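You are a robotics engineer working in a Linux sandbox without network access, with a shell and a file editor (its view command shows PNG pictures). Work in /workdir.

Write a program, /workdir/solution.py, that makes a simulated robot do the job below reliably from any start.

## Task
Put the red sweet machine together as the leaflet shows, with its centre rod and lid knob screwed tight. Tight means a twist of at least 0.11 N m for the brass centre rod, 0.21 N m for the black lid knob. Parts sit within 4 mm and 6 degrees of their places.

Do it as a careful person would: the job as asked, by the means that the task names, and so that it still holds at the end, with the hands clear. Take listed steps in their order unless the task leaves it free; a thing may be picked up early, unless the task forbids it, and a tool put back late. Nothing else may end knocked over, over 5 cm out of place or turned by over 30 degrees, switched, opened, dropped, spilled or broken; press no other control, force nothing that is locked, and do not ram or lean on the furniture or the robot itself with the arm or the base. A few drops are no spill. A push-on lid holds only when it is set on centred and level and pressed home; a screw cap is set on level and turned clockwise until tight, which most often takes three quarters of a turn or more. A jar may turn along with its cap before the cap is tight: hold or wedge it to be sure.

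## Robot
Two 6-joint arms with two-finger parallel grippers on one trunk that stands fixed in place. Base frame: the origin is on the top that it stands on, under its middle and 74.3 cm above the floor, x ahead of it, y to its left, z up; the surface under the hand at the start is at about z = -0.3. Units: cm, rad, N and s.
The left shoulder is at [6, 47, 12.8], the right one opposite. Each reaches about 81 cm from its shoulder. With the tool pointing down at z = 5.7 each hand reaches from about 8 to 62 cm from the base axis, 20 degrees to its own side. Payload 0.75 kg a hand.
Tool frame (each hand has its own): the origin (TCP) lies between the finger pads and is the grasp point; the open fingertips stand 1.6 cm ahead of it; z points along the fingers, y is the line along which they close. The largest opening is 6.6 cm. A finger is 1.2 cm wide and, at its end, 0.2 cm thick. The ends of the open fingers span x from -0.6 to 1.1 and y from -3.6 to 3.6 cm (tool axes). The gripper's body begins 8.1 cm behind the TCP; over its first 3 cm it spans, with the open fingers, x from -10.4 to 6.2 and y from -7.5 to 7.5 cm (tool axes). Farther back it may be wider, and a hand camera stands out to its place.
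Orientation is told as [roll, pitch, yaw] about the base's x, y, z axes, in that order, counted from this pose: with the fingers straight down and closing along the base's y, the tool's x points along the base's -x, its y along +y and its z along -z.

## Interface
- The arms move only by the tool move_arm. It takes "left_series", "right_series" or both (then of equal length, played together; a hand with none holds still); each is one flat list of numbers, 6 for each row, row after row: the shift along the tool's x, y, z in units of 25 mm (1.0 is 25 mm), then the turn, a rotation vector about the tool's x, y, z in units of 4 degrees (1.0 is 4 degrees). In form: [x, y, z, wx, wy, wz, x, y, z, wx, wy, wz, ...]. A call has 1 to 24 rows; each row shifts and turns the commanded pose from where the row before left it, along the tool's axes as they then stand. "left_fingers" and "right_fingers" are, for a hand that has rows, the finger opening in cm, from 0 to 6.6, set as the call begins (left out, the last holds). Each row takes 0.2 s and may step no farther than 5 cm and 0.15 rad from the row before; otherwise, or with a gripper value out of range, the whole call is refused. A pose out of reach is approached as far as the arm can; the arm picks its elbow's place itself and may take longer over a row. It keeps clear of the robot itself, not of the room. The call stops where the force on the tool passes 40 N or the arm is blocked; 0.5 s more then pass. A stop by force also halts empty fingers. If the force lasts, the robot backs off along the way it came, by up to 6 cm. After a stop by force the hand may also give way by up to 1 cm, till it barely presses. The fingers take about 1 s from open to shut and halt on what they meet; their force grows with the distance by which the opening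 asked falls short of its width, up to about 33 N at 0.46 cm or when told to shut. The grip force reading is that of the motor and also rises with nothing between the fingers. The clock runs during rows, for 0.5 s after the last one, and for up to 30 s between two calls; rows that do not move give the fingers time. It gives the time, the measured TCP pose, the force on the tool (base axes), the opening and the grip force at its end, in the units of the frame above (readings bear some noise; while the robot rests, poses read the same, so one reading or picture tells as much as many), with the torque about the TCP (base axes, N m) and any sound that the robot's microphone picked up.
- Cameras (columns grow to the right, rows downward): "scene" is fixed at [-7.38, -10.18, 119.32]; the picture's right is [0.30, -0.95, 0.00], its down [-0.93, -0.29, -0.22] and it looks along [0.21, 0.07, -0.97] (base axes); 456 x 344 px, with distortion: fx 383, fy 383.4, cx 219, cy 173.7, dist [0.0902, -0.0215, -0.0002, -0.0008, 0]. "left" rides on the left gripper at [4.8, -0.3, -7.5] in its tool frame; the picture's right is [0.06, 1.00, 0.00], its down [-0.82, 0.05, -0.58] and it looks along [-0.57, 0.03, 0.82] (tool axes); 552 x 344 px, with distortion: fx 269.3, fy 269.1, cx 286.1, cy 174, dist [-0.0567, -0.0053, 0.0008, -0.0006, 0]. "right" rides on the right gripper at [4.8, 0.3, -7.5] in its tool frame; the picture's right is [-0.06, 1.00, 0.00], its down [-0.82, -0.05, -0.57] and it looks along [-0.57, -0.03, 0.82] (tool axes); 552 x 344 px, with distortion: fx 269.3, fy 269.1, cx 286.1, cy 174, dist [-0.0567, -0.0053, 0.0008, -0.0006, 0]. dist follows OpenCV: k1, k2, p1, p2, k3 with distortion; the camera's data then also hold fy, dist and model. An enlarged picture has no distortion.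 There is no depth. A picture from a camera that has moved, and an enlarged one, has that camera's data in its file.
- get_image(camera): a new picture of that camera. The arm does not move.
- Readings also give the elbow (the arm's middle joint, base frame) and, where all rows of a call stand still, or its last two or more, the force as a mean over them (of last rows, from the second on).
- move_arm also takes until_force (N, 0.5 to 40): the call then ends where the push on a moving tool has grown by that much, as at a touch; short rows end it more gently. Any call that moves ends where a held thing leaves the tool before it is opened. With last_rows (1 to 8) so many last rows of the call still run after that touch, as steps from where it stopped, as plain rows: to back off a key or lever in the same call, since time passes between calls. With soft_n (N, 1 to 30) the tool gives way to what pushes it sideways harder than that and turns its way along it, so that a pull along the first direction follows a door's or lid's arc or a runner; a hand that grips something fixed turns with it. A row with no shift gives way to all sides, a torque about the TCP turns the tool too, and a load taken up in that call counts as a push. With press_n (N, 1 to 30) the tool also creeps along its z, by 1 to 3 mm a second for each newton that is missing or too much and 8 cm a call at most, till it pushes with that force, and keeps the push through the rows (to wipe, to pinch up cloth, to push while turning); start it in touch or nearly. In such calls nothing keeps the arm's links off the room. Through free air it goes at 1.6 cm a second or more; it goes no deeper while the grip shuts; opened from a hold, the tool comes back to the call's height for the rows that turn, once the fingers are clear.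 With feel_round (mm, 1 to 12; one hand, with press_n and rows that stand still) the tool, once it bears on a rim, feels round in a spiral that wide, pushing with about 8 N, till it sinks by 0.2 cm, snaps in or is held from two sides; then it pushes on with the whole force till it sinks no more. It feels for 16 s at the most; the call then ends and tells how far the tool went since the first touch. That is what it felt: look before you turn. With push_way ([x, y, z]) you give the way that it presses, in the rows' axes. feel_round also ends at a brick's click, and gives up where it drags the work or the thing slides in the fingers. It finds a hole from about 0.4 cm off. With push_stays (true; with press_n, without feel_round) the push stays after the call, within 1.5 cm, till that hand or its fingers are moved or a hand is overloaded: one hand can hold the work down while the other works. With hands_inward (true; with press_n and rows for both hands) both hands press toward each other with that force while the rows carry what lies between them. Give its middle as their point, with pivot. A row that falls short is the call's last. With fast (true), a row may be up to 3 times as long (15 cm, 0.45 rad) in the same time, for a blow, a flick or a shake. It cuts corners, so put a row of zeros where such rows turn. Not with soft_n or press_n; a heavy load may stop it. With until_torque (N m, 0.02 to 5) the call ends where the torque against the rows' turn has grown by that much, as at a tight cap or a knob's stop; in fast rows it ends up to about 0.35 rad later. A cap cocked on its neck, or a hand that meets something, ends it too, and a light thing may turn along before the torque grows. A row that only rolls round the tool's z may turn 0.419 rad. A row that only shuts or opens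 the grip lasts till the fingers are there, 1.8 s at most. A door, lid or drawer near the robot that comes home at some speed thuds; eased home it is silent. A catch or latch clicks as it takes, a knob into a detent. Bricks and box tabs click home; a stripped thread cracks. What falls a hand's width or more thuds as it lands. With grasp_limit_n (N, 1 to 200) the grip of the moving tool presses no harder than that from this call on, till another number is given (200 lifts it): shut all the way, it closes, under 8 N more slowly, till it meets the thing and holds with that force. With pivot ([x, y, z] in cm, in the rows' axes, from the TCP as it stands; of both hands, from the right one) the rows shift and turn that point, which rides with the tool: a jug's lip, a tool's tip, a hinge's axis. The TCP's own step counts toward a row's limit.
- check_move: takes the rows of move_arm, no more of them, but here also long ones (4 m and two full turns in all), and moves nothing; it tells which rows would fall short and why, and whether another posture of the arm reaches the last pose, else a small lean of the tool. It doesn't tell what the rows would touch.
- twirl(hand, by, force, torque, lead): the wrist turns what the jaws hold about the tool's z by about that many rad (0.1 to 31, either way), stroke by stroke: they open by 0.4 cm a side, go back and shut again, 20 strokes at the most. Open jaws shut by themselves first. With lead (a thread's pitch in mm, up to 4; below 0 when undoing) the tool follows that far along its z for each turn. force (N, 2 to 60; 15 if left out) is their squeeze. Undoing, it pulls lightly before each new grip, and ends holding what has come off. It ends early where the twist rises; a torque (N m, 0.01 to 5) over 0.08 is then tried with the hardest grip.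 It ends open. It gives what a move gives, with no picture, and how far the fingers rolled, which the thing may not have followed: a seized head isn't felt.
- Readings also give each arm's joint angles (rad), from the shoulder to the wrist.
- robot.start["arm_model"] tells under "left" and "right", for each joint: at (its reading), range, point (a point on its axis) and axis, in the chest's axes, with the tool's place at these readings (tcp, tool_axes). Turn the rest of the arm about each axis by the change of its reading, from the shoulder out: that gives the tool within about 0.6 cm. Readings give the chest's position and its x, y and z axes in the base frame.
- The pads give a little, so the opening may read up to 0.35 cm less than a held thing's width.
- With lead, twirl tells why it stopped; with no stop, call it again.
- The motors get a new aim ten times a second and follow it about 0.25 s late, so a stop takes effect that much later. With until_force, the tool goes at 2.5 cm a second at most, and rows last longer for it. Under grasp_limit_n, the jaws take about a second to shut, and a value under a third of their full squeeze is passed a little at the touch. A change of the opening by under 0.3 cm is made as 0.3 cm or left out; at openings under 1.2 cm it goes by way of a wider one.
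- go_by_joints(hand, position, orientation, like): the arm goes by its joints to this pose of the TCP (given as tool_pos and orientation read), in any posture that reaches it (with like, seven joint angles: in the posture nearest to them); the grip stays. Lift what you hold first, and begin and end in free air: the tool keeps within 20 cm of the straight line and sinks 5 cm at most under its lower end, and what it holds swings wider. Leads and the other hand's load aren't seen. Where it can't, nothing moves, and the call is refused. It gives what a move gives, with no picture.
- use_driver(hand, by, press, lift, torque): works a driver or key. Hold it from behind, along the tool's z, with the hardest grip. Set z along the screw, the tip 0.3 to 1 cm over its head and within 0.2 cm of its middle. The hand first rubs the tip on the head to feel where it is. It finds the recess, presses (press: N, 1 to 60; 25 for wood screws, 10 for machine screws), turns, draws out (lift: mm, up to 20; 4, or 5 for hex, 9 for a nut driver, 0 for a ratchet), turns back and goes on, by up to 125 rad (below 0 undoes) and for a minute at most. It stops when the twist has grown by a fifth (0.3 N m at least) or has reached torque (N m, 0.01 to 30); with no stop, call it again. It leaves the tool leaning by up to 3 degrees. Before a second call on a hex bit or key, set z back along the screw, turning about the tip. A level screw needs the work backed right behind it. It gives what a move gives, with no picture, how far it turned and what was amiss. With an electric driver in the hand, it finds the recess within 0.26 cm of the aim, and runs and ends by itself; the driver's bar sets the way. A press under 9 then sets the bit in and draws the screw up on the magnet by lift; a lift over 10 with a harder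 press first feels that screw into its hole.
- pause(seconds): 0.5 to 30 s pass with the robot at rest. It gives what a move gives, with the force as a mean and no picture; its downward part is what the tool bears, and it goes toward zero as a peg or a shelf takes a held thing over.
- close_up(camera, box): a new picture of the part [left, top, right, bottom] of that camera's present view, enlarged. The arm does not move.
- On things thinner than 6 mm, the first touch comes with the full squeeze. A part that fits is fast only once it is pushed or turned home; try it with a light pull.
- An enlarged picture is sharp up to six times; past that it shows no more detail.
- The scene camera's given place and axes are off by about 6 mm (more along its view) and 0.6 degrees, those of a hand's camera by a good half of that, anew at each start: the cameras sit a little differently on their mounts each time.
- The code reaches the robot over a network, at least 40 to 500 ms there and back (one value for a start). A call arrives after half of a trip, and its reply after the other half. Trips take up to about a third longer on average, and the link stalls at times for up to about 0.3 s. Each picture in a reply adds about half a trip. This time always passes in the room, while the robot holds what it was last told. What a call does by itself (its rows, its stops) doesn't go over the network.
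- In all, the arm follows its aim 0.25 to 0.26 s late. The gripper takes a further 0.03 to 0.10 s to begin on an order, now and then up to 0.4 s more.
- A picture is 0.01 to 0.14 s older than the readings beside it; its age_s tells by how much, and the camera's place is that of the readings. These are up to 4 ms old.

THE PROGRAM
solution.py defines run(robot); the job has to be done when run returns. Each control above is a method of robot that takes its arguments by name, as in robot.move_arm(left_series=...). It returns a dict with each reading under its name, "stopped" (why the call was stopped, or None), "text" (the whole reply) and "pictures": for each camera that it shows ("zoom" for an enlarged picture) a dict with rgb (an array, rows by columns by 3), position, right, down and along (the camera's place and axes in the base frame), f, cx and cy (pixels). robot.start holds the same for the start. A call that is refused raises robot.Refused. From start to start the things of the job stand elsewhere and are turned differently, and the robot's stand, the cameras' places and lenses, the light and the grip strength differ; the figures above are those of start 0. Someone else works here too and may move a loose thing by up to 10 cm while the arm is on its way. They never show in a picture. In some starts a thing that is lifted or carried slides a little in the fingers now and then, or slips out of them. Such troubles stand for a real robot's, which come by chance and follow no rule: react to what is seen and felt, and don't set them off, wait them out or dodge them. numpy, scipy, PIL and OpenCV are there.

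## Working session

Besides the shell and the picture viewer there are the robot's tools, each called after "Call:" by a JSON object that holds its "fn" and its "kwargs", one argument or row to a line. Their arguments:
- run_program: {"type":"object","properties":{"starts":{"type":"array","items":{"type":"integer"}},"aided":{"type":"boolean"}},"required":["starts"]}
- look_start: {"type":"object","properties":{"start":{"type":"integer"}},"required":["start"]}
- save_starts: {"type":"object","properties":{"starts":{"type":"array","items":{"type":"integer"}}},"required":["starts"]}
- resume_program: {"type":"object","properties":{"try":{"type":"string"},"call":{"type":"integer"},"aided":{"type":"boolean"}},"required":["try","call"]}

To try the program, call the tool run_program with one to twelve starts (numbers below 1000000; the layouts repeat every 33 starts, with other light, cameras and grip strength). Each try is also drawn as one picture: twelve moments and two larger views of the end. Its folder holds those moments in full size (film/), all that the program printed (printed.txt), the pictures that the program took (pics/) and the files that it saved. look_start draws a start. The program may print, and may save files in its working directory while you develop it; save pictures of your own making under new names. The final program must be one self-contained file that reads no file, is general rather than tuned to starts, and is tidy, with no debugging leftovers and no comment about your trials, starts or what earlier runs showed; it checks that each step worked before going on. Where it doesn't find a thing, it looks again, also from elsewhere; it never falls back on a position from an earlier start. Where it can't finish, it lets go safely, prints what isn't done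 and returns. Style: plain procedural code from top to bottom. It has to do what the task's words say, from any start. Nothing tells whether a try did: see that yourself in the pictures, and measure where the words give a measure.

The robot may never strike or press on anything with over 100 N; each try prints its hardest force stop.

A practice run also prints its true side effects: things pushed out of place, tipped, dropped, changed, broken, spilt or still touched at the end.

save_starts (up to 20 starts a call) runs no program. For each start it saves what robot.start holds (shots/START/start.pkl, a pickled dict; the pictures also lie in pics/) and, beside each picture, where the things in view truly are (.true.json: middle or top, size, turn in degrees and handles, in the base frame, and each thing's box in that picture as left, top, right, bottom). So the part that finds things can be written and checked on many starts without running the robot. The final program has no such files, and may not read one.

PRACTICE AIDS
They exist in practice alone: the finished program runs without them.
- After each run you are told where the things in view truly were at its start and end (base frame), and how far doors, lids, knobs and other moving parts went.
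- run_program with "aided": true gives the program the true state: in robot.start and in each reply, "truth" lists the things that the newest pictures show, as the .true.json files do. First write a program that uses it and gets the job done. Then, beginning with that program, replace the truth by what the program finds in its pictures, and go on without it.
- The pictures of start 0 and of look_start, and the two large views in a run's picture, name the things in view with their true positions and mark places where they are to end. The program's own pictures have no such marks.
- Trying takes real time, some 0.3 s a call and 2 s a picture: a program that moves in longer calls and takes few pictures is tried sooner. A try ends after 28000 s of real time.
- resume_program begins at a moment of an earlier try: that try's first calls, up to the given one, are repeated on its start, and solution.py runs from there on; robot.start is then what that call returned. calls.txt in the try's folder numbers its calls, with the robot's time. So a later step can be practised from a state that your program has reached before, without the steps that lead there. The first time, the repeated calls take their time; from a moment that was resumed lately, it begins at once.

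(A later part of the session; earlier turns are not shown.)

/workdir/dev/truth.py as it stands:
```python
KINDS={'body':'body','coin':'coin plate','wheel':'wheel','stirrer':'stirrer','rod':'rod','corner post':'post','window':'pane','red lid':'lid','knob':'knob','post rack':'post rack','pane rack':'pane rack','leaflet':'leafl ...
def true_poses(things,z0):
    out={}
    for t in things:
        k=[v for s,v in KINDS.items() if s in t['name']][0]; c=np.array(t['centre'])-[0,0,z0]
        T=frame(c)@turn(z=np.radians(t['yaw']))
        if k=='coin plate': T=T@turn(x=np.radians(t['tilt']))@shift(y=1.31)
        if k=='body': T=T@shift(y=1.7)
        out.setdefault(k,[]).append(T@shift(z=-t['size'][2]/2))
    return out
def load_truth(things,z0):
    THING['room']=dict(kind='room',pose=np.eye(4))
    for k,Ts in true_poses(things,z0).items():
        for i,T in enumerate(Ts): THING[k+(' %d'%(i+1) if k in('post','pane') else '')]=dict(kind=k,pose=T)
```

```bash
cd /workdir; sed -n 1651,2033p solution.py
```

```text
        if len(views) == 2:
            return views
    THING["body"]["lost"] = True
    raise Trouble("the machine isn't where it was")


def measure_hold(robot, hand, goal):
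    """Measure the held part against the machine, so that the hand's own errors drop out."""
    arm = ARM[hand]
    name = arm["held"]
    stood = pose_of("body")
    views = views_around(robot, OTHER[hand], name)
    if apart(stood, pose_of("body"))[0] > 0.8 or apart(stood, pose_of("body"))[1] > 0.1:
        raise Trouble("the machine has been moved")
    travel(robot, OTHER[hand], PARKED)
    own = machine_view(robot, hand, name, slack=0)
    views += [own] * bool(own)
    fit = fit_held(name, views)
    if fit["share"] < 0.4:
        raise Trouble(f"the {name} can't be made out in the fingers")
    set_pose(name, fit["pose"])
    if name == "coin plate" and apart(inv(arm["grip"]), arm["grasp"]["pose"])[1] < 0.09 and lacks_slot(name, views):
        set_pose(name, fit["pose"] @ UPSIDE_DOWN)
    hold = dict(arm["grasp"], pose=inv(arm["grip"]), away=back_off(kind_of(name), inv(arm["grip"])))
    distance, angle = apart(hold["pose"], arm["grasp"]["pose"])
    falls_short = any(reach(hand, T, -0.06) is None for T in place_poses(kind_of(name), goal, hold)[:3])
    if distance > 0.6 or angle > 0.09 or falls_short:
        arm["grasp"] = hold
        raise Trouble(f"the {name} isn't held as planned")


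# ---------------------------------------------------------------- taking and leaving parts

def grips(hand, grasp):
    return max(grasp["width"] - 0.45, 0.1) < ARM[hand]["width"] < grasp["width"] + 0.35


def release(robot, hand):
    arm = ARM[hand]
    set_pose(arm["held"], pose_of(arm["held"]))
    arm["held"] = None
    set_fingers(robot, hand, arm["grasp"]["width"] + 0.8, 5)
    glide(robot, hand, tool(hand) @ shift(z=1.2 - arm["grasp"]["away"]), pace=0.7)


def close_in(robot, hand, name, grasp):
    """Look at a part from two sides and bring the open fingers around it."""
    def before():
        return pick_poses(kind_of(name), pose_of(name), grasp)[2]

    ARM[hand]["grasp"] = grasp
    last_side = unit((before() @ ARM[hand]["eye"])[:3, 3] - points_of(name).mean(0))
    go_and_see(robot, hand, points_of(name), (16, 26),
               lambda way: abs(unit(way) @ last_side - 0.65) + 3 * max(0, 0.6 - unit(way)[2]), (name,))
    views = look_again(robot, hand, name, [])
    set_fingers(robot, hand, max(grasp["opening"], 4.5), 1)
    travel(robot, hand, joints(hand, before()))
    look_again(robot, hand, name, views)
    set_fingers(robot, hand, grasp["opening"], 1)
    THING[name]["tried"].append(grasp["pose"])
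    at = pose_of(name) @ grasp["pose"]
    glide(robot, hand, at @ shift(z=1 - grasp["away"]), at @ shift(z=-0.5), pace=0.7)
    glide(robot, hand, at, pace=0.2)
    settle(robot, hand, at)


def pick(robot, hand, name, grasp):
    """Take a part from where it rests, or from the other hand."""
    giver = holder(name)
    close_in(robot, hand, name, grasp)
    at, _, before, lifted = pick_poses(kind_of(name), pose_of(name), grasp)
    set_fingers(robot, hand, 0, 6)
    if not grips(hand, grasp):
        set_fingers(robot, hand, grasp["opening"], 5)
        glide(robot, hand, before, pace=0.7)
        raise Trouble(f"the fingers missed the {name}")
    THING[name].update(tried=[], setbacks=0, last=None)
    off = inv(tool(hand)) @ at
    if giver:
        release(robot, giver)
    else:
        THING[name]["home"] = pose_of(name)
    ARM[hand].update(held=name, grip=shift(off[0, 3], 0, off[2, 3]) @ turn(y=rotvec(off)[1]) @ inv(grasp["pose"]))
    if giver:
        park(robot, giver)
    else:
        glide(robot, hand, lifted, pace=0.5)


def lower(robot, hand, aim, entry, floor, berth=(0, 0)):
    """Lower the held part till it is floor above the aim or bears on something. Returns its height above the aim.

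    It is steered closely over the aim till it has sunk to entry, and keeps the berth till shortly before that.
    """
    def offset():
        return pose_of(ARM[hand]["held"])[:3, 3] - aim[:3, 3]

    leeway = 0.04 if kind_of(ARM[hand]["held"]) == "pane" else 0.18  # most seats guide a part, but the posts give way
    stall, waits, free_force = 0, 0, 1
    for _ in range(70):
        side, height = offset()[:2], offset()[2]
        above = height > entry + 0.05 and stall < 0.3
        if height < floor + 0.1 or (height < entry and np.abs(side).max() > 0.7):
            break
        side -= np.multiply(berth, height > entry + 0.9) if above else np.clip(side, -leeway, leeway)
        drop = 0.2 if abs(height - entry) < 0.9 or height < max(floor, 0) + 0.9 else 0.35 if above else 0.6
        if above and height < entry + 0.45 and np.abs(side).max() > 0.07 and waits < 5:
            drop, waits = 0, waits + 1
        force = nudge(robot, hand, np.r_[-0.6 * side, -drop])[hand + "_wrist_force"][2]
        sinks = height - offset()[2] > max(0.4 * drop, 0.05)
        stall = 0 if sinks else stall + drop
        if stall > 1.15 or force > free_force + (5 if stall > 0.3 else 14):
            break
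        if sinks and above:
            free_force = max(free_force, force)
    return offset()[2]


def set_down(robot, hand, spot):
    arm = ARM[hand]
    name = arm["held"]
    entry = 2 if kind_of(name) in RACKS else 0.2
    travel(robot, hand, joints(hand, shift(z=3 + entry / 2) @ spot @ inv(arm["grip"])))
    glide(robot, hand, shift(z=1 + entry) @ spot @ inv(arm["grip"]), pace=0.4)
    lower(robot, hand, spot, entry, -0.6)
    nudge(robot, hand, (0, 0, 0.4))
    release(robot, hand)
    set_pose(name, spot)
    park(robot, hand)


# ---------------------------------------------------------------- fitting parts to the machine

def insert(robot, hand, goal):
    """Lower the held part into its seat. Where it meets the rim, lift it and try again a little to one side."""
    arm = ARM[hand]
    kind = kind_of(arm["held"])
    _, entry, _, short = SEAT[kind]
    berth = -0.3 * (kind == "coin plate") * pose_of("body")[:2, 1]  # the plate has to pass the edge of the deck
    for scatter in (0, 0.03, 0.07):
        aim = pose_of("body") @ goal @ shift(*DICE.normal(0, scatter, 2))
        hover = shift(*berth, hover_height(kind)) @ aim @ inv(arm["grip"])
        rise = shift(z=max(hover[2, 3] - tool(hand)[2, 3], 0)) @ tool(hand)
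        glide(robot, hand, between(rise, hover, 0.5), hover, shift(z=-0.3) @ hover, pace=0.3)
        settle(robot, hand, shift(z=-0.3) @ hover, 0.35)
        height = lower(robot, hand, aim, entry, short or -0.6, berth)
        if height < short + (0.45 if kind == "pane" else 0.27):
            nudge(robot, hand, (0, 0, 0.4 * (short == 0)))
            return
        if height < entry - 1:
            break
    glide(robot, hand, hover, pace=0.4)
    raise Trouble(f"the {arm['held']} doesn't go into its seat")


def inspect(robot, hand, name, goal):
    """Check from two sides that a part sits in its place, and in doubt from two more."""
    for _ in range(2):
        views = views_around(robot, hand, name)
        place = pose_of("body") @ goal
        fit = refine(name, place, views, (0.2, 0.2, 0.3, 0.02, 0.02, 0.05), place, 0.3)
        if fit["share"] > 0.48 and misfit(kind_of(name), fit["pose"], place) < 0.4:
            THING[name].update(pose=fit["pose"], fitted=True)
            return
    THING[name].update(lost=True, setbacks=THING[name]["setbacks"] + 1)
    raise Trouble(f"the {name} isn't in its place")


def carry_over(robot, hand, place):
    """Bring the held part down to just above its place. Returns the turn in which it is to go in."""
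    name, grasp = ARM[hand]["held"], ARM[hand]["grasp"]
    best = best_goal(name, place, hand, grasp)
    if not best:
        raise Trouble(f"this hold doesn't bring the {name} to its place")
    hover = place_poses(kind_of(name), best[1], grasp)[0]
    higher = next(pose for pose in (shift(z=z) @ hover for z in (1.5, 1, 0.5, 0)) if reach(hand, pose) is not None)
    travel(robot, hand, joints(hand, higher))
    glide(robot, hand, hover, pace=0.4)
    return best[1]


def advance(robot, kind, place):
    """Bring a part of this kind one grasp nearer to the place. Returns whether it is there."""
    names = [name for name, thing in THING.items() if thing["kind"] == kind and not thing.get("fitted")]
    for name in names:
        goal = nearest_goal(kind, place, pose_of(name))
        seems_seated = not holder(name) and misfit(kind, pose_of("body") @ goal, pose_of(name)) < 0.8
        if seems_seated and THING[name]["setbacks"] < 2:
            inspect(robot, free_hand(pose_of(name)[:3, 3]), name, goal)
            return True
    names = [name for name in names if holder(name)] or names
    direct, name = min(((plan_direct(name, place), name) for name in names), key=lambda pair: cost_of(pair[0]))
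    plan = direct and direct[1:]
    while not plan and names:
        name = names.pop()
        plan = (kind not in TALL and plan_two_grasps(name, place, False)) or plan_two_grasps(name, place, True)
    plan = plan or plan_two_grasps(name, None, kind in TALL)
    if not plan:
        THING[name].update(lost=not holder(name), setbacks=THING[name]["setbacks"] + 1)
        raise Trouble(f"no grasp brings a {kind} to its place")
    hand, grasp = plan[:2]
    park(robot, OTHER[hand])
    if not holder(name):
        pick(robot, hand, name, grasp)
    if direct:
        goal = carry_over(robot, hand, place)
        measure_hold(robot, hand, goal)
        insert(robot, hand, goal)
        release(robot, hand)
        inspect(robot, hand, name, goal)
    elif plan[2][2, 3] > 10:  # it changes hands in the air
        travel(robot, hand, joints(hand, plan[2] @ grasp["pose"]))
        pick(robot, plan[3], name, plan[4])
    else:
        set_down(robot, hand, plan[2])
    return bool(direct)


# ---------------------------------------------------------------- screwing

PITCH, THREAD_TURN = 0.125, 24.5
TWIST = {"rod": 0.11, "knob": 0.21}  # N m at which each is tight
PRESS = {"rod": 2.5, "knob": 5}  # N that keep the thread engaged and the machine from turning along
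WRIST_DRAG = 0.05  # N m that the wrist reads when it turns freely


def stroke_angles(hand, name, grasp):
    """The widest clockwise sweep about the part's axis that the hand can make with this grasp."""
    sweeps, before = [[]], None
    for angle in np.arange(0, -4 * np.pi, -0.1):
        T = THING[name]["pose"] @ turn(z=angle) @ grasp["pose"]
        q = joints(hand, T)
        fine = (strain(hand, [T, shift(z=0.5) @ T]) < 0.8
                and squeeze(hand, [shift(z=-0.2) @ T], grasp["opening"], name, 0) < np.inf)
        if not fine or before is None or np.abs(q - before).max() > 0.5:
            sweeps.append([])
        if fine:
            sweeps[-1].append(angle)
        before = q
    return np.array(max(sweeps, key=len))


def plan_strokes(name):
    """The hand, the grasp, the sweep and the angle at which to come in and go out."""
    best, least = None, np.inf
    for grasp in sorted({g["tilt"]: g for g in GRASPS[kind_of(name)]}.values(), key=lambda g: abs(g["tilt"])):
        grasp = dict(grasp, pose=shift(z=0.4) @ grasp["pose"])  # the fingers creep down as they press and turn
        outside = grasp["pose"] @ shift(z=-grasp["away"])
        for hand in HANDS if abs(grasp["tilt"]) / 20 < least - 0.5 else ():
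            angles = stroke_angles(hand, name, grasp)
            doors = [(abs(angle - angles.mean()), angle) for angle in angles
                     if reach(hand, THING[name]["pose"] @ turn(z=angle) @ outside) is not None]
            cost = abs(grasp["tilt"]) / 20 + 30 / max(len(angles), 1)
            if doors and len(angles) > 6 and cost < least:
                best, least = (hand, grasp, angles, min(doors)[1]), cost
    if best is None:
        raise Trouble(f"no hand can turn the {name}")
    return best


def screw_tight(robot, name):
    """Turn a part clockwise, stroke by stroke, till it holds its twist at once in each new grip."""
    hand, grasp, angles, door = plan_strokes(name)
    thing, needed = THING[name], TWIST[kind_of(name)]
    thing.setdefault("turned", 0.0)

    def at(angle):
        return thing["pose"] @ turn(z=angle) @ grasp["pose"]

    def sweep(start, end):
        path = [joints(hand, at(angle)) for angle in np.linspace(start, end, int(abs(end - start) / 0.11) + 2)]
        if any(q is None for q in path):
            raise Trouble(f"the {name} is out of reach")
        return path

    def resists(torque):
        return torque > needed * (0.5 if thing["turned"] > 0.75 * THREAD_TURN else 1)

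    def tighten(angle, finest):
        """One stroke, which ends soon after the part resists. Returns the angle reached and the highest twist."""
        torques = [0]
        while angle > angles[-1] + 0.05 and sum(map(resists, torques)) < 3 and torques[-1] < 1.3 * needed:
            step = min(np.clip(THREAD_TURN - 3 - thing["turned"], finest, 0.9), angle - angles[-1])
            step = min(step, 0.1) if resists(torques[-1]) else step
            reply = follow(robot, hand, sweep(angle, angle - step), PRESS[kind_of(name)])
            torques.append(reply[hand + "_wrist_torque"][2] - WRIST_DRAG)
            thing["pose"] = thing["pose"] @ shift(z=-PITCH * step / (2 * np.pi) * (thing["turned"] < THREAD_TURN))
            angle, thing["turned"] = angle - step, thing["turned"] + step
            if not grips(hand, grasp):
                return angle, 0
        return angle, max(torques)

    park(robot, OTHER[hand])
    close_in(robot, hand, name, dict(grasp, pose=turn(z=door) @ grasp["pose"]))
    angle, held, limit = door, [], thing["turned"] + 1.6 * THREAD_TURN
    while sum(torque > 1.15 * needed for torque in held[1:]) < 2 and len(held) < 7 and thing["turned"] < limit:
        start = angles[0] if not held or angle < angles[-1] + 1 else angle - 0.15
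        follow(robot, hand, sweep(angle, start))
        settle(robot, hand, at(start))
        set_fingers(robot, hand, 0, 5)
        angle, torque = tighten(start, 0.1 if held else 0.2)
        held = held * int(start - angle < 0.85) + [torque] if resists(torque) else []
        follow(robot, hand, [ARM[hand]["q"]] * 3, **{hand + "_fingers": grasp["opening"]})
    follow(robot, hand, sweep(angle, door))
    glide(robot, hand, at(door) @ shift(z=-grasp["away"]), pace=0.7)
    if len(held) < 3 or max(held) < needed:
        raise Trouble(f"the {name} doesn't get tight")
    print(f"The {name} held a twist of {max(held):.2f} N m.")
    inspect(robot, hand, name, upright(0, 0, 0, SEAT[kind_of(name)][0] - THREAD))
    return True


# ---------------------------------------------------------------- the job

def get_clear(robot, hand):
    """Draw the hand out of a tight spot: upward with a part, backward without."""
    arm, T = ARM[hand], tool(hand)
    if not arm["held"] and "grasp" in arm and arm["width"] < arm["grasp"]["width"] + 0.5:
        follow(robot, hand, [arm["q"]] * 4, **{hand + "_fingers": arm["grasp"]["opening"]})
    best, widest = None, clearance(hand, arm["q"])
    for distance in range(1, 16):
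        pose = shift(z=distance) @ T if arm["held"] else T @ shift(z=-distance)
        q = reach(hand, pose, -0.12)
        if q is None or widest > 1.5:
            break
        if clearance(hand, q) > widest + 0.1:
            best, widest = pose, clearance(hand, q)
    if best is not None:
        glide(robot, hand, best, pace=0.5)
    park(robot, hand)


def persist(robot, step, *details):
    """Repeat a step till it is done. After a mishap, get the hands clear and look for what has gone astray."""
    mishap = None
    for _ in range(12):
        try:
            if mishap:
                for hand in HANDS:
                    get_clear(robot, hand)
                find_lost_things(robot)
                mishap = None
            if step(robot, *details):
                return
        except Trouble as trouble:
            print("Trying again:", trouble)
            mishap = trouble
    raise mishap or Trouble("a part gets no nearer to its place")


def let_go(robot):
    """Put down what is still held, and take both hands clear."""
    for hand, arm in ARM.items():
        try:
            get_clear(robot, hand)
            name = arm["held"]
            if name:
                spots = [THING[name]["home"]] + free_spots(name)
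                best = cheapest([(strain(hand, pick_poses(kind_of(name), spot, arm["grasp"])), spot) for spot in spots],
                                lambda spot: pick_room(name, spot, hand, arm["grasp"]))
                if best:
                    set_down(robot, hand, best[1])
        except Trouble as trouble:
            print(f"The {hand} hand isn't clear:", trouble)


def run(robot):
    wake(robot)
    to_do = list(SEAT)
    try:
        persist(robot, calibrate_arms)
        persist(robot, find_parts)
        while to_do:
            kind = to_do[0]
            for place in hardest_first(kind):
                persist(robot, advance, kind, place)
            if kind in TWIST:
                persist(robot, screw_tight, kind)
            to_do.pop(0)
        print("The sweet machine is assembled.")
    except Trouble as trouble:
        print(f"Stopped because {trouble}. Not done: {', '.join(to_do)}.")
    let_go(robot)
```

```bash
cd /workdir/dev; timeout 550 python3 mock.py 0 2>&1 | tail -5; cd ..; cmp solution.py dev/clean_0130.py && echo same; python3 -m pyflakes solution.py 2>&1 | head
```

```text
start 0
The rod held a twist of 0.25 N m.
The knob held a twist of 0.25 N m.
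The sweet machine is assembled.
   773 calls 5765 rows  coR16 whR0 stL-8 roR-8 poR16 poR0 poR0 poR0 paL-35 paL35 paL-35 paR-25 paL25 liR8 knR0 q3 2.52
same
python3.13: No module named pyflakes
```

Call:
{"fn": "run_program", "kwargs": {
  "starts": [164,165,166,167,168,169,170,171,172,173,174,175],
  "aided": false
}}

```text
start 164: the program ran to its end; ended at 2496 s after 1302 calls; force stops 0; side effects: none; picture: runs/046_start164/film.png
truly, at the start (base frame, cm): red sweet machine body middle [23.6, 10.2, 6.0], turned -89.0 degrees; grooved corner post middle [24.0, -7.2, 6.1], turned -104.0 degrees; grooved corner post middle [30.5, -8.8, 6.1], turned -104.0 degrees; grooved corner post middle [22.3, -14.0, 6.1], turned -104.0 degrees; grooved corner post middle [28.8, -15.6, 6.1], turned -104.0 degrees; yellow-edged window pane middle [19.9, 43.5, 5.2], turned -103.0 degrees; yellow-edged window pane middle [24.7, 42.4, 5.2], turned -103.0 degrees; yellow-edged window pane middle [30.0, 41.1, 5.2], turned -103.0 degrees; yellow-edged window pane middle [34.9, 40.0, 5.2], turned -103.0 degrees; coin plate middle [40.5, -7.3, 0.6], turned -82.0 degrees; white dispensing wheel middle [27.6, 24.6, 0.3], turned -73.0 degrees; blue stirrer middle [38.2, 27.2, -0.2], turned 176.0 degrees; square red lid middle [23.8, -29.4, 0.5], turned -100.0 degrees; brass centre rod middle [37.7, -4.5, 5.1], turned -91.0 degrees; black lid knob middle [41.6, 5.1, 0.0], turned -112.0 degrees; holed post rack middle [22.7, -10.5, 0.1], turned -104.0 degrees
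truly, at the end (base frame, cm): red sweet machine body middle [23.6, 10.2, 6.0], turned -89.0 degrees; grooved corner post middle [30.5, 5.1, 14.2], turned -89.0 degrees; grooved corner post middle [30.4, 15.4, 14.2], turned -89.0 degrees; grooved corner post middle [20.0, 15.4, 14.2], turned -89.0 degrees; grooved corner post middle [20.2, 5.0, 14.2], turned -90.0 degrees; yellow-edged window pane middle [20.1, 10.2, 15.1], turned -89.0 degrees; yellow-edged window pane middle [25.2, 15.3, 15.1], turned -180.0 degrees; yellow-edged window pane middle [30.5, 10.3, 15.1], turned 91.0 degrees; yellow-edged window pane middle [25.4, 5.0, 15.1], turned -179.0 degrees; coin plate middle [16.9, 10.1, 6.8], turned -89.0 degrees; white dispensing wheel middle [25.2, 10.2, 9.0], turned 151.0 degrees; blue stirrer middle [25.3, 10.1, 10.9], turned 91.0 degrees; square red lid middle [25.2, 10.2, 21.2], turned 91.0 degrees; brass centre rod middle [25.3, 10.2, 17.7], turned -170.0 degrees; black lid knob middle [25.3, 10.2, 23.5], turned -35.0 degrees; slotted pane rack middle [27.3, 41.8, 0.4], turned -103.0 degrees
The rod held a twist of 0.20 N m.
The knob held a twist of 0.27 N m.
The sweet machine is assembled.

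start 165: the program ran to its end; ended at 2766 s after 1389 calls; force stops 0; side effects: none; picture: runs/046_start165/film.png
truly, at the start (base frame, cm): red sweet machine body middle [25.3, -2.2, 6.6], turned -178.0 degrees; grooved corner post middle [32.2, -17.2, 6.8], turned -94.0 degrees; grooved corner post middle [38.9, -17.6, 6.8], turned -94.0 degrees; grooved corner post middle [31.7, -24.2, 6.8], turned -94.0 degrees; grooved corner post middle [38.4, -24.6, 6.8], turned -94.0 degrees; yellow-edged window pane middle [26.4, 32.6, 5.8], turned -103.0 degrees; yellow-edged window pane middle [31.3, 31.5, 5.8], turned -103.0 degrees; yellow-edged window pane middle [36.6, 30.3, 5.8], turned -103.0 degrees; yellow-edged window pane middle [41.4, 29.2, 5.8], turned -103.0 degrees; coin plate middle [9.8, -14.0, 1.2], turned 86.0 degrees; white dispensing wheel middle [11.1, 9.2, 1.0], turned -14.0 degrees; blue stirrer middle [38.8, 15.2, 0.5], turned -58.0 degrees; square red lid middle [37.4, -45.2, 1.2], turned 159.0 degrees; brass centre rod middle [38.7, 0.4, 5.8], turned -116.0 degrees; black lid knob middle [34.0, -32.9, 0.7], turned -126.0 degrees; holed post rack middle [31.5, -20.7, 0.8], turned -94.0 degrees
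truly, at the end (base frame, cm): red sweet machine body middle [25.3, -2.3, 6.6], turned -178.0 degrees; grooved corner post middle [30.7, -9.0, 14.9], turned 2.0 degrees; grooved corner post middle [20.3, -9.3, 14.9], turned 3.0 degrees; grooved corner post middle [30.3, 1.5, 14.9], turned -88.0 degrees; grooved corner post middle [19.9, 1.1, 14.9], turned 2.0 degrees; yellow-edged window pane middle [20.1, -4.1, 15.7], turned 92.0 degrees; yellow-edged window pane middle [25.1, 1.2, 15.7], turned 2.0 degrees; yellow-edged window pane middle [30.5, -3.8, 15.7], turned 92.0 degrees; yellow-edged window pane middle [25.5, -9.2, 15.7], turned 2.0 degrees; coin plate middle [25.0, 4.4, 7.5], turned -178.0 degrees; white dispensing wheel middle [25.3, -3.9, 9.7], turned 63.0 degrees; square red lid middle [25.3, -4.1, 21.9], turned 92.0 degrees; brass centre rod middle [25.3, -4.0, 18.3], turned -158.0 degrees; black lid knob middle [25.3, -4.0, 24.2], turned -95.0 degrees; slotted pane rack middle [33.9, 30.9, 1.1], turned -103.0 degrees
Trying again: the wheel isn't where it was
The rod held a twist of 0.17 N m.
Trying again: the pane 1 isn't where it was
The left arm goes on by relative steps: it found no way there; nothing moved
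The knob held a twist of 0.34 N m.
The sweet machine is assembled.

start 166: the program ran to its end; ended at 2387 s after 1298 calls; force stops 0; side effects: none; picture: runs/046_start166/film.png
truly, at the start (base frame, cm): red sweet machine body middle [37.6, 14.9, 6.3], turned 94.0 degrees; grooved corner post middle [37.4, -12.1, 6.5], turned -91.0 degrees; grooved corner post middle [44.1, -12.2, 6.5], turned -91.0 degrees; grooved corner post middle [37.3, -19.1, 6.5], turned -91.0 degrees; grooved corner post middle [44.0, -19.2, 6.5], turned -91.0 degrees; yellow-edged window pane middle [28.8, 38.0, 5.5], turned -115.0 degrees; yellow-edged window pane middle [33.4, 35.9, 5.5], turned -115.0 degrees; yellow-edged window pane middle [38.3, 33.6, 5.5], turned -115.0 degrees; yellow-edged window pane middle [42.8, 31.5, 5.5], turned -115.0 degrees; coin plate middle [28.5, 2.0, 0.9], turned 123.0 degrees; white dispensing wheel middle [15.4, 0.0, 0.7], turned 108.0 degrees; blue stirrer middle [2.4, 16.4, 0.2], turned 95.0 degrees; square red lid middle [34.0, -41.7, 0.9], turned 46.0 degrees; brass centre rod middle [47.7, 0.4, 5.5], turned -82.0 degrees; black lid knob middle [19.5, 13.0, 0.4], turned -146.0 degrees; holed post rack middle [36.8, -15.6, 0.5], turned -91.0 degrees
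truly, at the end (base frame, cm): red sweet machine body middle [37.6, 14.9, 6.3], turned 94.0 degrees; grooved corner post middle [30.4, 19.7, 14.6], turned -86.0 degrees; grooved corner post middle [40.8, 20.3, 14.6], turned -86.0 degrees; grooved corner post middle [41.5, 9.9, 14.6], turned -87.0 degrees; grooved corner post middle [31.1, 9.3, 14.6], turned -87.0 degrees; yellow-edged window pane middle [35.6, 20.0, 15.4], turned -177.0 degrees; yellow-edged window pane middle [30.7, 14.5, 15.4], turned -86.0 degrees; yellow-edged window pane middle [41.2, 15.1, 15.4], turned 94.0 degrees; yellow-edged window pane middle [36.3, 9.6, 15.4], turned -176.0 degrees; coin plate middle [44.3, 15.3, 7.2], turned 94.0 degrees; white dispensing wheel middle [36.0, 14.9, 9.4], turned 95.0 degrees; square red lid middle [35.9, 14.7, 21.6], turned 4.0 degrees; black lid knob middle [35.9, 14.8, 23.9], turned 11.0 degrees; slotted pane rack middle [35.6, 34.8, 0.8], turned -116.0 degrees
The rod held a twist of 0.21 N m.
The knob held a twist of 0.30 N m.
The sweet machine is assembled.

start 167: the program ran to its end; ended at 2840 s after 1401 calls; force stops 0; side effects: none; picture: runs/046_start167/film.png
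truly, at the start (base frame, cm): red sweet machine body middle [22.7, 3.1, 6.1], turned -79.0 degrees; grooved corner post middle [28.6, -15.6, 6.3], turned -94.0 degrees; grooved corner post middle [35.3, -16.1, 6.3], turned -94.0 degrees; grooved corner post middle [28.1, -22.6, 6.3], turned -94.0 degrees; grooved corner post middle [34.7, -23.1, 6.3], turned -94.0 degrees; yellow-edged window pane middle [30.3, 31.4, 5.3], turned -87.0 degrees; yellow-edged window pane middle [35.3, 31.6, 5.3], turned -87.0 degrees; yellow-edged window pane middle [40.7, 31.9, 5.3], turned -87.0 degrees; yellow-edged window pane middle [45.7, 32.2, 5.3], turned -87.0 degrees; coin plate middle [45.9, -10.4, 0.7], turned -43.0 degrees; white dispensing wheel middle [14.6, 20.9, 0.5], turned 75.0 degrees; blue stirrer middle [41.6, 7.9, 0.0], turned -105.0 degrees; square red lid middle [24.8, -38.0, 0.7], turned 143.0 degrees; brass centre rod middle [45.1, -2.7, 5.2], turned -87.0 degrees; black lid knob middle [48.9, -20.8, 0.2], turned -161.0 degrees; holed post rack middle [27.8, -19.0, 0.3], turned -94.0 degrees
truly, at the end (base frame, cm): red sweet machine body middle [22.7, 3.1, 6.1], turned -79.0 degrees; grooved corner post middle [28.5, 9.5, 14.4], turned -79.0 degrees; grooved corner post middle [30.4, -0.7, 14.4], turned -79.0 degrees; grooved corner post middle [20.2, -2.6, 14.4], turned 101.0 degrees; grooved corner post middle [18.3, 7.6, 14.4], turned -79.0 degrees; yellow-edged window pane middle [29.4, 4.5, 15.2], turned 101.0 degrees; yellow-edged window pane middle [19.2, 2.5, 15.2], turned 101.0 degrees; yellow-edged window pane middle [23.3, 8.5, 15.2], turned -169.0 degrees; yellow-edged window pane middle [25.3, -1.6, 15.2], turned -170.0 degrees; coin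 plate middle [16.1, 1.9, 7.0], turned -79.0 degrees; white dispensing wheel middle [24.3, 3.4, 9.2], turned -79.0 degrees; blue stirrer middle [24.3, 3.4, 11.1], turned -169.0 degrees; square red lid middle [24.3, 3.4, 21.3], turned 11.0 degrees; brass centre rod middle [24.3, 3.5, 17.8], turned -107.0 degrees; black lid knob middle [24.3, 3.5, 23.6], turned -103.0 degrees; slotted pane rack middle [37.9, 31.8, 0.6], turned -87.0 degrees
The rod held a twist of 0.17 N m.
Trying again: the pane 1 doesn't go into its seat
Trying again: the pane 1 doesn't go into its seat
Trying again: the pane 1 isn't held as planned
The knob held a twist of 0.33 N m.
The sweet machine is assembled.

start 168: the program ran to its end; ended at 2563 s after 1337 calls; force stops 0; side effects: none; picture: runs/046_start168/film.png
truly, at the start (base frame, cm): red sweet machine body middle [23.5, -14.3, 6.7], turned -101.0 degrees; grooved corner post middle [27.8, -32.9, 6.8], turned -84.0 degrees; grooved corner post middle [34.5, -32.2, 6.8], turned -84.0 degrees; grooved corner post middle [28.5, -39.9, 6.8], turned -84.0 degrees; grooved corner post middle [35.2, -39.2, 6.8], turned -84.0 degrees; yellow-edged window pane middle [14.5, 17.3, 5.9], turned -90.0 degrees; yellow-edged window pane middle [19.5, 17.3, 5.9], turned -90.0 degrees; yellow-edged window pane middle [24.9, 17.3, 5.9], turned -90.0 degrees; yellow-edged window pane middle [29.9, 17.3, 5.9], turned -90.0 degrees; coin plate middle [41.1, -10.4, 1.3], turned 69.0 degrees; white dispensing wheel middle [20.6, 1.4, 1.0], turned -84.0 degrees; blue stirrer middle [47.4, 5.9, 0.5], turned 69.0 degrees; square red lid middle [24.9, -56.0, 1.2], turned -116.0 degrees; brass centre rod middle [50.0, -16.7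, 5.8], turned -71.0 degrees; black lid knob middle [51.6, -33.9, 0.7], turned -25.0 degrees; holed post rack middle [27.7, -36.4, 0.8], turned -84.0 degrees
truly, at the end (base frame, cm): red sweet machine body middle [23.5, -14.3, 6.7], turned -101.0 degrees; grooved corner post middle [19.0, -18.7, 14.9], turned 169.0 degrees; grooved corner post middle [29.2, -20.7, 14.9], turned 78.0 degrees; yellow-edged window pane middle [30.3, -15.6, 15.8], turned -102.0 degrees; yellow-edged window pane middle [24.1, -19.7, 15.8], turned 169.0 degrees; coin plate middle [16.9, -12.9, 7.5], turned -101.0 degrees; white dispensing wheel middle [25.2, -14.6, 9.7], turned 139.0 degrees; blue stirrer middle [25.1, -14.6, 11.6], turned 79.0 degrees; square red lid middle [25.1, -14.7, 21.9], turned 79.0 degrees; brass centre rod middle [25.1, -14.6, 18.4], turned -165.0 degrees; black lid knob middle [25.1, -14.6, 24.2], turned -78.0 degrees; holed post rack middle [27.6, -36.4, 0.8], turned -84.0 degrees
The rod held a twist of 0.18 N m.
Trying again: the pane 4 isn't held as planned
Trying again: the pane 4 doesn't go into its seat
The knob held a twist of 0.26 N m.
The sweet machine is assembled.

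start 169: the program ran to its end; ended at 2612 s after 1376 calls; force stops 0; side effects: none; picture: runs/046_start169/film.png
truly, at the start (base frame, cm): red sweet machine body middle [28.6, 6.0, 5.9], turned -94.0 degrees; grooved corner post middle [32.4, -15.4, 6.0], turned -74.0 degrees; grooved corner post middle [38.8, -13.6, 6.0], turned -74.0 degrees; grooved corner post middle [34.3, -22.2, 6.0], turned -74.0 degrees; grooved corner post middle [40.7, -20.4, 6.0], turned -74.0 degrees; yellow-edged window pane middle [26.9, 35.2, 5.1], turned -90.0 degrees; yellow-edged window pane middle [31.9, 35.2, 5.1], turned -90.0 degrees; yellow-edged window pane middle [37.3, 35.2, 5.1], turned -90.0 degrees; yellow-edged window pane middle [42.3, 35.1, 5.1], turned -90.0 degrees; coin plate middle [10.9, -7.5, 0.5], turned 146.0 degrees; white dispensing wheel middle [14.1, 15.9, 0.2], turned -90.0 degrees; blue stirrer middle [42.7, 20.0, -0.3], turned -73.0 degrees; square red lid middle [9.9, -23.7, 0.4], turned -74.0 degrees; brass centre rod middle [45.3, -6.4, 5.0], turned -69.0 degrees; black lid knob middle [13.6, -1.9, -0.1], turned 57.0 degrees; holed post rack middle [32.8, -18.9, 0.0], turned -74.0 degrees
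truly, at the end (base frame, cm): red sweet machine body middle [28.6, 6.0, 5.9], turned -94.0 degrees; grooved corner post middle [35.9, 10.7, 14.1], turned -92.0 degrees; grooved corner post middle [24.8, 1.0, 14.1], turned -94.0 degrees; grooved corner post middle [35.2, 0.4, 14.1], turned -94.0 degrees; grooved corner post middle [25.4, 11.4, 14.1], turned -94.0 degrees; yellow-edged window pane middle [30.0, 0.7, 15.0], turned 176.0 degrees; yellow-edged window pane middle [35.5, 5.6, 15.0], turned 87.0 degrees; yellow-edged window pane middle [25.1, 6.3, 15.0], turned 87.0 degrees; coin plate middle [21.9, 6.5, 6.7], turned -94.0 degrees; white dispensing wheel middle [30.3, 5.9, 8.9], turned 149.0 degrees; blue stirrer middle [30.4, 5.9, 10.8], turned 176.0 degrees; square red lid middle [30.2, 6.0, 21.1], turned -4.0 degrees; brass centre rod middle [30.3, 5.9, 17.6], turned -67.0 degrees; black lid knob middle [30.3, 5.9, 23.4], turned -92.0 degrees; slotted pane rack middle [34.5, 35.2, 0.3], turned -90.0 degrees
Trying again: the stirrer isn't where it was
The rod held a twist of 0.15 N m.
Trying again: the pane 4 isn't held as planned
Trying again: the lid isn't held as planned
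The knob held a twist of 0.31 N m.
The sweet machine is assembled.

start 170: the program ran to its end; ended at 2671 s after 1307 calls; force stops 0; side effects: none; picture: runs/046_start170/film.png
truly, at the start (base frame, cm): red sweet machine body middle [16.7, 0.4, 6.8], turned -171.0 degrees; grooved corner post middle [18.9, -14.6, 7.0], turned -87.0 degrees; grooved corner post middle [25.6, -14.3, 7.0], turned -87.0 degrees; grooved corner post middle [19.2, -21.6, 7.0], turned -87.0 degrees; grooved corner post middle [25.9, -21.3, 7.0], turned -87.0 degrees; yellow-edged window pane middle [9.6, 27.4, 6.0], turned -74.0 degrees; yellow-edged window pane middle [14.4, 28.8, 6.0], turned -74.0 degrees; yellow-edged window pane middle [19.6, 30.3, 6.0], turned -74.0 degrees; yellow-edged window pane middle [24.4, 31.7, 6.0], turned -74.0 degrees; coin plate middle [35.4, -18.7, 1.4], turned -83.0 degrees; white dispensing wheel middle [41.2, -1.6, 1.2], turned -114.0 degrees; blue stirrer middle [34.6, 17.4, 0.7], turned -78.0 degrees; square red lid middle [42.0, -35.6, 1.4], turned 12.0 degrees; brass centre rod middle [41.6, -11.6, 5.9], turned -58.0 degrees; black lid knob middle [30.1, -39.0, 0.9], turned -1.0 degrees; holed post rack middle [18.6, -18.2, 1.0], turned -87.0 degrees
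truly, at the end (base frame, cm): red sweet machine body middle [16.7, 0.4, 6.8], turned -171.0 degrees; grooved corner post middle [11.0, 3.0, 15.1], turned 99.0 degrees; grooved corner post middle [21.3, 4.7, 15.1], turned -81.0 degrees; grooved corner post middle [12.7, -7.2, 15.1], turned 9.0 degrees; grooved corner post middle [22.9, -5.6, 15.1], turned 9.0 degrees; yellow-edged window pane middle [17.8, -6.4, 15.9], turned 10.0 degrees; yellow-edged window pane middle [11.9, -2.1, 15.9], turned -81.0 degrees; yellow-edged window pane middle [22.1, -0.4, 15.9], turned 99.0 degrees; yellow-edged window pane middle [16.2, 3.9, 15.9], turned 9.0 degrees; coin plate middle [15.7, 7.0, 7.7], turned -171.0 degrees; white dispensing wheel middle [17.0, -1.3, 9.9], turned 71.0 degrees; blue stirrer middle [17.0, -1.3, 11.8], turned -81.0 degrees; square red lid middle [17.0, -1.4, 22.0], turned 9.0 degrees; black lid knob middle [17.0, -1.3, 24.3], turned 87.0 degrees; slotted pane rack middle [17.0, 29.5, 1.3], turned -74.0 degrees
The rod held a twist of 0.17 N m.
The knob held a twist of 0.27 N m.
The sweet machine is assembled.

start 171: the program ran to its end; ended at 2890 s after 1314 calls; force stops 0; side effects: none; picture: runs/046_start171/film.png
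truly, at the start (base frame, cm): red sweet machine body middle [28.8, 6.4, 6.7], turned -88.0 degrees; grooved corner post middle [22.4, -8.7, 6.8], turned -80.0 degrees; grooved corner post middle [29.0, -7.6, 6.8], turned -80.0 degrees; grooved corner post middle [23.6, -15.6, 6.8], turned -80.0 degrees; grooved corner post middle [30.2, -14.5, 6.8], turned -80.0 degrees; yellow-edged window pane middle [28.7, 31.7, 5.9], turned -62.0 degrees; yellow-edged window pane middle [33.2, 34.1, 5.9], turned -62.0 degrees; yellow-edged window pane middle [37.9, 36.6, 5.9], turned -62.0 degrees; yellow-edged window pane middle [42.4, 38.9, 5.9], turned -62.0 degrees; coin plate middle [44.2, 1.9, 1.3], turned 26.0 degrees; white dispensing wheel middle [10.0, 21.3, 1.0], turned 2.0 degrees; blue stirrer middle [34.3, 20.0, 0.5], turned -95.0 degrees; square red lid middle [40.2, -37.4, 1.2], turned 69.0 degrees; brass centre rod middle [41.9, -10.0, 5.8], turned -112.0 degrees; black lid knob middle [12.0, 8.2, 0.7], turned 125.0 degrees; holed post rack middle [22.5, -12.2, 0.8], turned -80.0 degrees
truly, at the end (base frame, cm): red sweet machine body middle [28.8, 6.4, 6.7], turned -88.0 degrees; grooved corner post middle [35.9, 1.3, 14.9], turned -88.0 degrees; grooved corner post middle [25.5, 1.1, 14.9], turned -89.0 degrees; grooved corner post middle [25.2, 11.5, 14.9], turned -89.0 degrees; yellow-edged window pane middle [25.3, 6.3, 15.8], turned 92.0 degrees; yellow-edged window pane middle [35.7, 6.6, 15.8], turned 92.0 degrees; yellow-edged window pane middle [30.4, 11.6, 15.8], turned -179.0 degrees; yellow-edged window pane middle [30.6, 1.2, 15.8], turned 2.0 degrees; coin plate middle [22.2, 6.1, 7.5], turned -88.0 degrees; white dispensing wheel middle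 [30.5, 6.4, 9.7], turned -89.0 degrees; blue stirrer middle [30.5, 6.4, 11.6], turned 91.0 degrees; square red lid middle [30.5, 6.5, 21.9], turned 91.0 degrees; brass centre rod middle [30.5, 6.4, 18.4], turned -122.0 degrees; black lid knob middle [30.5, 6.4, 24.2], turned -8.0 degrees; slotted pane rack middle [35.5, 35.3, 1.1], turned -62.0 degrees
The rod held a twist of 0.19 N m.
Trying again: the pane 1 isn't held as planned
The knob held a twist of 0.30 N m.
The sweet machine is assembled.

start 172: the program ran to its end; ended at 2923 s after 1342 calls; force stops 0; side effects: none; picture: runs/046_start172/film.png
truly, at the start (base frame, cm): red sweet machine body middle [23.4, -8.4, 5.9], turned -87.0 degrees; grooved corner post middle [36.9, -29.7, 6.1], turned -92.0 degrees; grooved corner post middle [43.6, -29.9, 6.1], turned -92.0 degrees; grooved corner post middle [36.8, -36.7, 6.1], turned -92.0 degrees; grooved corner post middle [43.5, -36.9, 6.1], turned -92.0 degrees; yellow-edged window pane middle [17.3, 22.7, 5.1], turned -104.0 degrees; yellow-edged window pane middle [22.1, 21.5, 5.1], turned -104.0 degrees; yellow-edged window pane middle [27.4, 20.3, 5.1], turned -104.0 degrees; yellow-edged window pane middle [32.3, 19.1, 5.1], turned -104.0 degrees; coin plate middle [36.9, -7.0, 0.5], turned -84.0 degrees; white dispensing wheel middle [30.8, 7.1, 0.3], turned -90.0 degrees; blue stirrer middle [44.1, 6.8, -0.2], turned -161.0 degrees; square red lid middle [24.5, -49.9, 0.5], turned 76.0 degrees; brass centre rod middle [32.2, -23.2, 5.0], turned -60.0 degrees; black lid knob middle [3.6, -16.7, 0.0], turned -143.0 degrees; holed post rack middle [36.3, -33.2, 0.1], turned -92.0 degrees
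truly, at the end (base frame, cm): red sweet machine body middle [23.4, -8.4, 5.9], turned -87.0 degrees; grooved corner post middle [19.6, -3.4, 14.2], turned 93.0 degrees; grooved corner post middle [20.1, -13.8, 14.2], turned 93.0 degrees; grooved corner post middle [30.1, -2.9, 14.2], turned 92.0 degrees; grooved corner post middle [30.6, -13.2, 14.2], turned 92.0 degrees; yellow-edged window pane middle [30.3, -8.1, 15.0], turned -87.0 degrees; yellow-edged window pane middle [24.8, -3.1, 15.0], turned -178.0 degrees; yellow-edged window pane middle [25.4, -13.5, 15.0], turned -177.0 degrees; yellow-edged window pane middle [19.9, -8.6, 15.0], turned 93.0 degrees; coin plate middle [16.7, -8.8, 6.8], turned -87.0 degrees; white dispensing wheel middle [25.1, -8.3, 9.0], turned 153.0 degrees; square red lid middle [25.1, -8.4, 21.1], turned -87.0 degrees; brass centre rod middle [25.1, -8.3, 17.6], turned -67.0 degrees; black lid knob middle [25.1, -8.3, 23.4], turned -72.0 degrees; holed post rack middle [36.3, -33.2, 0.1], turned -91.0 degrees
Trying again: the wheel isn't where it was
The rod held a twist of 0.21 N m.
The knob held a twist of 0.29 N m.
The sweet machine is assembled.

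start 173: the program ran to its end; ended at 2404 s after 1309 calls; force stops 0; side effects: none; picture: runs/046_start173/film.png
truly, at the start (base frame, cm): red sweet machine body middle [34.3, 7.4, 5.9], turned -93.0 degrees; grooved corner post middle [31.8, -12.5, 6.0], turned -95.0 degrees; grooved corner post middle [38.5, -13.2, 6.0], turned -95.0 degrees; grooved corner post middle [31.1, -19.5, 6.0], turned -95.0 degrees; grooved corner post middle [37.8, -20.1, 6.0], turned -95.0 degrees; yellow-edged window pane middle [36.5, 32.5, 5.1], turned -75.0 degrees; yellow-edged window pane middle [41.3, 33.8, 5.1], turned -75.0 degrees; yellow-edged window pane middle [46.6, 35.2, 5.1], turned -75.0 degrees; yellow-edged window pane middle [51.4, 36.4, 5.1], turned -75.0 degrees; coin plate middle [48.7, -9.0, 0.5], turned -62.0 degrees; white dispensing wheel middle [13.3, -2.4, 0.2], turned -87.0 degrees; blue stirrer middle [39.1, 20.6, -0.3], turned -94.0 degrees; square red lid middle [24.6, -37.1, 0.4], turned 161.0 degrees; brass centre rod middle [29.1, -4.9, 5.0], turned -92.0 degrees; black lid knob middle [47.5, -22.1, -0.1], turned 173.0 degrees; holed post rack middle [31.0, -16.0, 0.0], turned -95.0 degrees
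truly, at the end (base frame, cm): red sweet machine body middle [34.3, 7.4, 5.9], turned -93.0 degrees; grooved corner post middle [41.5, 12.2, 14.1], turned -92.0 degrees; grooved corner post middle [31.1, 12.7, 14.1], turned -93.0 degrees; grooved corner post middle [30.6, 2.3, 14.1], turned -92.0 degrees; grooved corner post middle [41.0, 1.9, 14.1], turned -93.0 degrees; yellow-edged window pane middle [35.8, 2.1, 15.0], turned 178.0 degrees; yellow-edged window pane middle [41.3, 7.1, 15.0], turned 88.0 degrees; yellow-edged window pane middle [30.8, 7.5, 15.0], turned 87.0 degrees; yellow-edged window pane middle [36.2, 12.5, 15.0], turned 177.0 degrees; coin plate middle [27.6, 7.6, 6.7], turned -93.0 degrees; white dispensing wheel middle [36.0, 7.3, 8.9], turned 149.0 degrees; blue stirrer middle [36.0, 7.3, 10.8], turned 178.0 degrees; square red lid middle [35.9, 7.2, 21.1], turned 87.0 degrees; brass centre rod middle [36.0, 7.3, 17.6], turned -144.0 degrees; black lid knob middle [36.0, 7.3, 23.4], turned -137.0 degrees; slotted pane rack middle [43.8, 34.4, 0.3], turned -75.0 degrees
The rod held a twist of 0.30 N m.
The knob held a twist of 0.31 N m.
The sweet machine is assembled.

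start 174: the program ran to its end; ended at 2554 s after 1357 calls; force stops 0; side effects: none; picture: runs/046_start174/film.png
truly, at the start (base frame, cm): red sweet machine body middle [26.3, 0.0, 6.6], turned -91.0 degrees; grooved corner post middle [30.2, -23.3, 6.7], turned -97.0 degrees; grooved corner post middle [36.8, -24.0, 6.7], turned -97.0 degrees; grooved corner post middle [29.4, -30.2, 6.7], turned -97.0 degrees; grooved corner post middle [36.0, -31.0, 6.7], turned -97.0 degrees; yellow-edged window pane middle [20.2, 28.9, 5.8], turned -80.0 degrees; yellow-edged window pane middle [25.1, 29.8, 5.8], turned -80.0 degrees; yellow-edged window pane middle [30.4, 30.8, 5.8], turned -80.0 degrees; yellow-edged window pane middle [35.4, 31.7, 5.8], turned -80.0 degrees; coin plate middle [8.6, -17.0, 1.2], turned 123.0 degrees; white dispensing wheel middle [14.2, 14.4, 1.0], turned -91.0 degrees; blue stirrer middle [33.2, 14.2, 0.5], turned 165.0 degrees; square red lid middle [25.8, -44.6, 1.2], turned 128.0 degrees; brass centre rod middle [30.1, -16.3, 5.7], turned -90.0 degrees; black lid knob middle [43.1, -8.6, 0.7], turned 88.0 degrees; holed post rack middle [29.3, -26.7, 0.8], turned -97.0 degrees
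truly, at the end (base frame, cm): red sweet machine body middle [26.3, 0.0, 6.6], turned -91.0 degrees; grooved corner post middle [22.7, -5.1, 14.8], turned 89.0 degrees; grooved corner post middle [33.2, -5.3, 14.8], turned 89.0 degrees; grooved corner post middle [22.9, 5.3, 14.8], turned -91.0 degrees; grooved corner post middle [33.3, 5.1, 14.8], turned -91.0 degrees; yellow-edged window pane middle [22.9, 0.1, 15.7], turned 89.0 degrees; yellow-edged window pane middle [33.2, -0.1, 15.7], turned 89.0 degrees; yellow-edged window pane middle [28.1, 5.2, 15.7], turned 179.0 degrees; yellow-edged window pane middle [28.0, -5.2, 15.7], turned -1.0 degrees; coin plate middle [19.6, 0.1, 7.5], turned -91.0 degrees; white dispensing wheel middle [28.0, 0.0, 9.7], turned 152.0 degrees; blue stirrer middle [28.0, 0.0, 11.6], turned 89.0 degrees; square red lid middle [27.9, 0.0, 21.8], turned -1.0 degrees; brass centre rod middle [28.0, 0.0, 18.3], turned 54.0 degrees; black lid knob middle [28.0, 0.0, 24.1], turned 23.0 degrees; slotted pane rack middle [27.7, 30.3, 1.1], turned -79.0 degrees
Trying again: the wheel has slipped out of the fingers
The rod held a twist of 0.23 N m.
The knob held a twist of 0.30 N m.
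The sweet machine is assembled.

start 175: the program ran to its end; ended at 2503 s after 1317 calls; force stops 0; side effects: none; picture: runs/046_start175/film.png
truly, at the start (base frame, cm): red sweet machine body middle [15.6, 4.4, 5.9], turned -179.0 degrees; grooved corner post middle [32.1, -10.8, 6.0], turned -85.0 degrees; grooved corner post middle [38.7, -10.2, 6.0], turned -85.0 degrees; grooved corner post middle [32.7, -17.7, 6.0], turned -85.0 degrees; grooved corner post middle [39.3, -17.2, 6.0], turned -85.0 degrees; yellow-edged window pane middle [22.6, 25.6, 5.1], turned -73.0 degrees; yellow-edged window pane middle [27.3, 27.1, 5.1], turned -73.0 degrees; yellow-edged window pane middle [32.5, 28.7, 5.1], turned -73.0 degrees; yellow-edged window pane middle [37.3, 30.2, 5.1], turned -73.0 degrees; coin plate middle [46.3, 0.9, 0.5], turned 178.0 degrees; white dispensing wheel middle [5.6, 30.2, 0.2], turned 91.0 degrees; blue stirrer middle [36.2, 9.5, -0.3], turned 38.0 degrees; square red lid middle [39.9, -34.4, 0.4], turned 167.0 degrees; brass centre rod middle [29.5, -4.5, 5.0], turned -77.0 degrees; holed post rack middle [31.9, -14.3, 0.0], turned -85.0 degrees; slotted pane rack middle [29.9, 27.9, 0.3], turned -73.0 degrees
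truly, at the end (base frame, cm): red sweet machine body middle [15.6, 4.4, 5.9], turned -179.0 degrees; grooved corner post middle [10.4, -2.6, 14.1], turned -179.0 degrees; grooved corner post middle [20.9, -2.5, 14.1], turned 1.0 degrees; grooved corner post middle [20.7, 7.9, 14.1], turned -89.0 degrees; grooved corner post middle [10.4, 7.8, 14.1], turned -90.0 degrees; yellow-edged window pane middle [20.8, 2.8, 15.0], turned 91.0 degrees; yellow-edged window pane middle [15.5, 7.8, 15.0], turned -179.0 degrees; yellow-edged window pane middle [15.6, -2.5, 15.0], turned 1.0 degrees; coin plate middle [15.5, 11.1, 6.7], turned -179.0 degrees; white dispensing wheel middle [15.6, 2.7, 8.9], turned -179.0 degrees; blue stirrer middle [15.7, 2.6, 10.8], turned -168.0 degrees; square red lid middle [15.5, 2.6, 21.1], turned -179.0 degrees; brass centre rod middle [15.6, 2.7, 17.5], turned 89.0 degrees; black lid knob middle [15.6, 2.7, 23.4], turned -2.0 degrees; slotted pane rack middle [29.9, 27.9, 0.3], turned -73.0 degrees
The rod held a twist of 0.21 N m.
Trying again: the pane 2 isn't held as planned
The knob held a twist of 0.32 N m.
The sweet machine is assembled.
```

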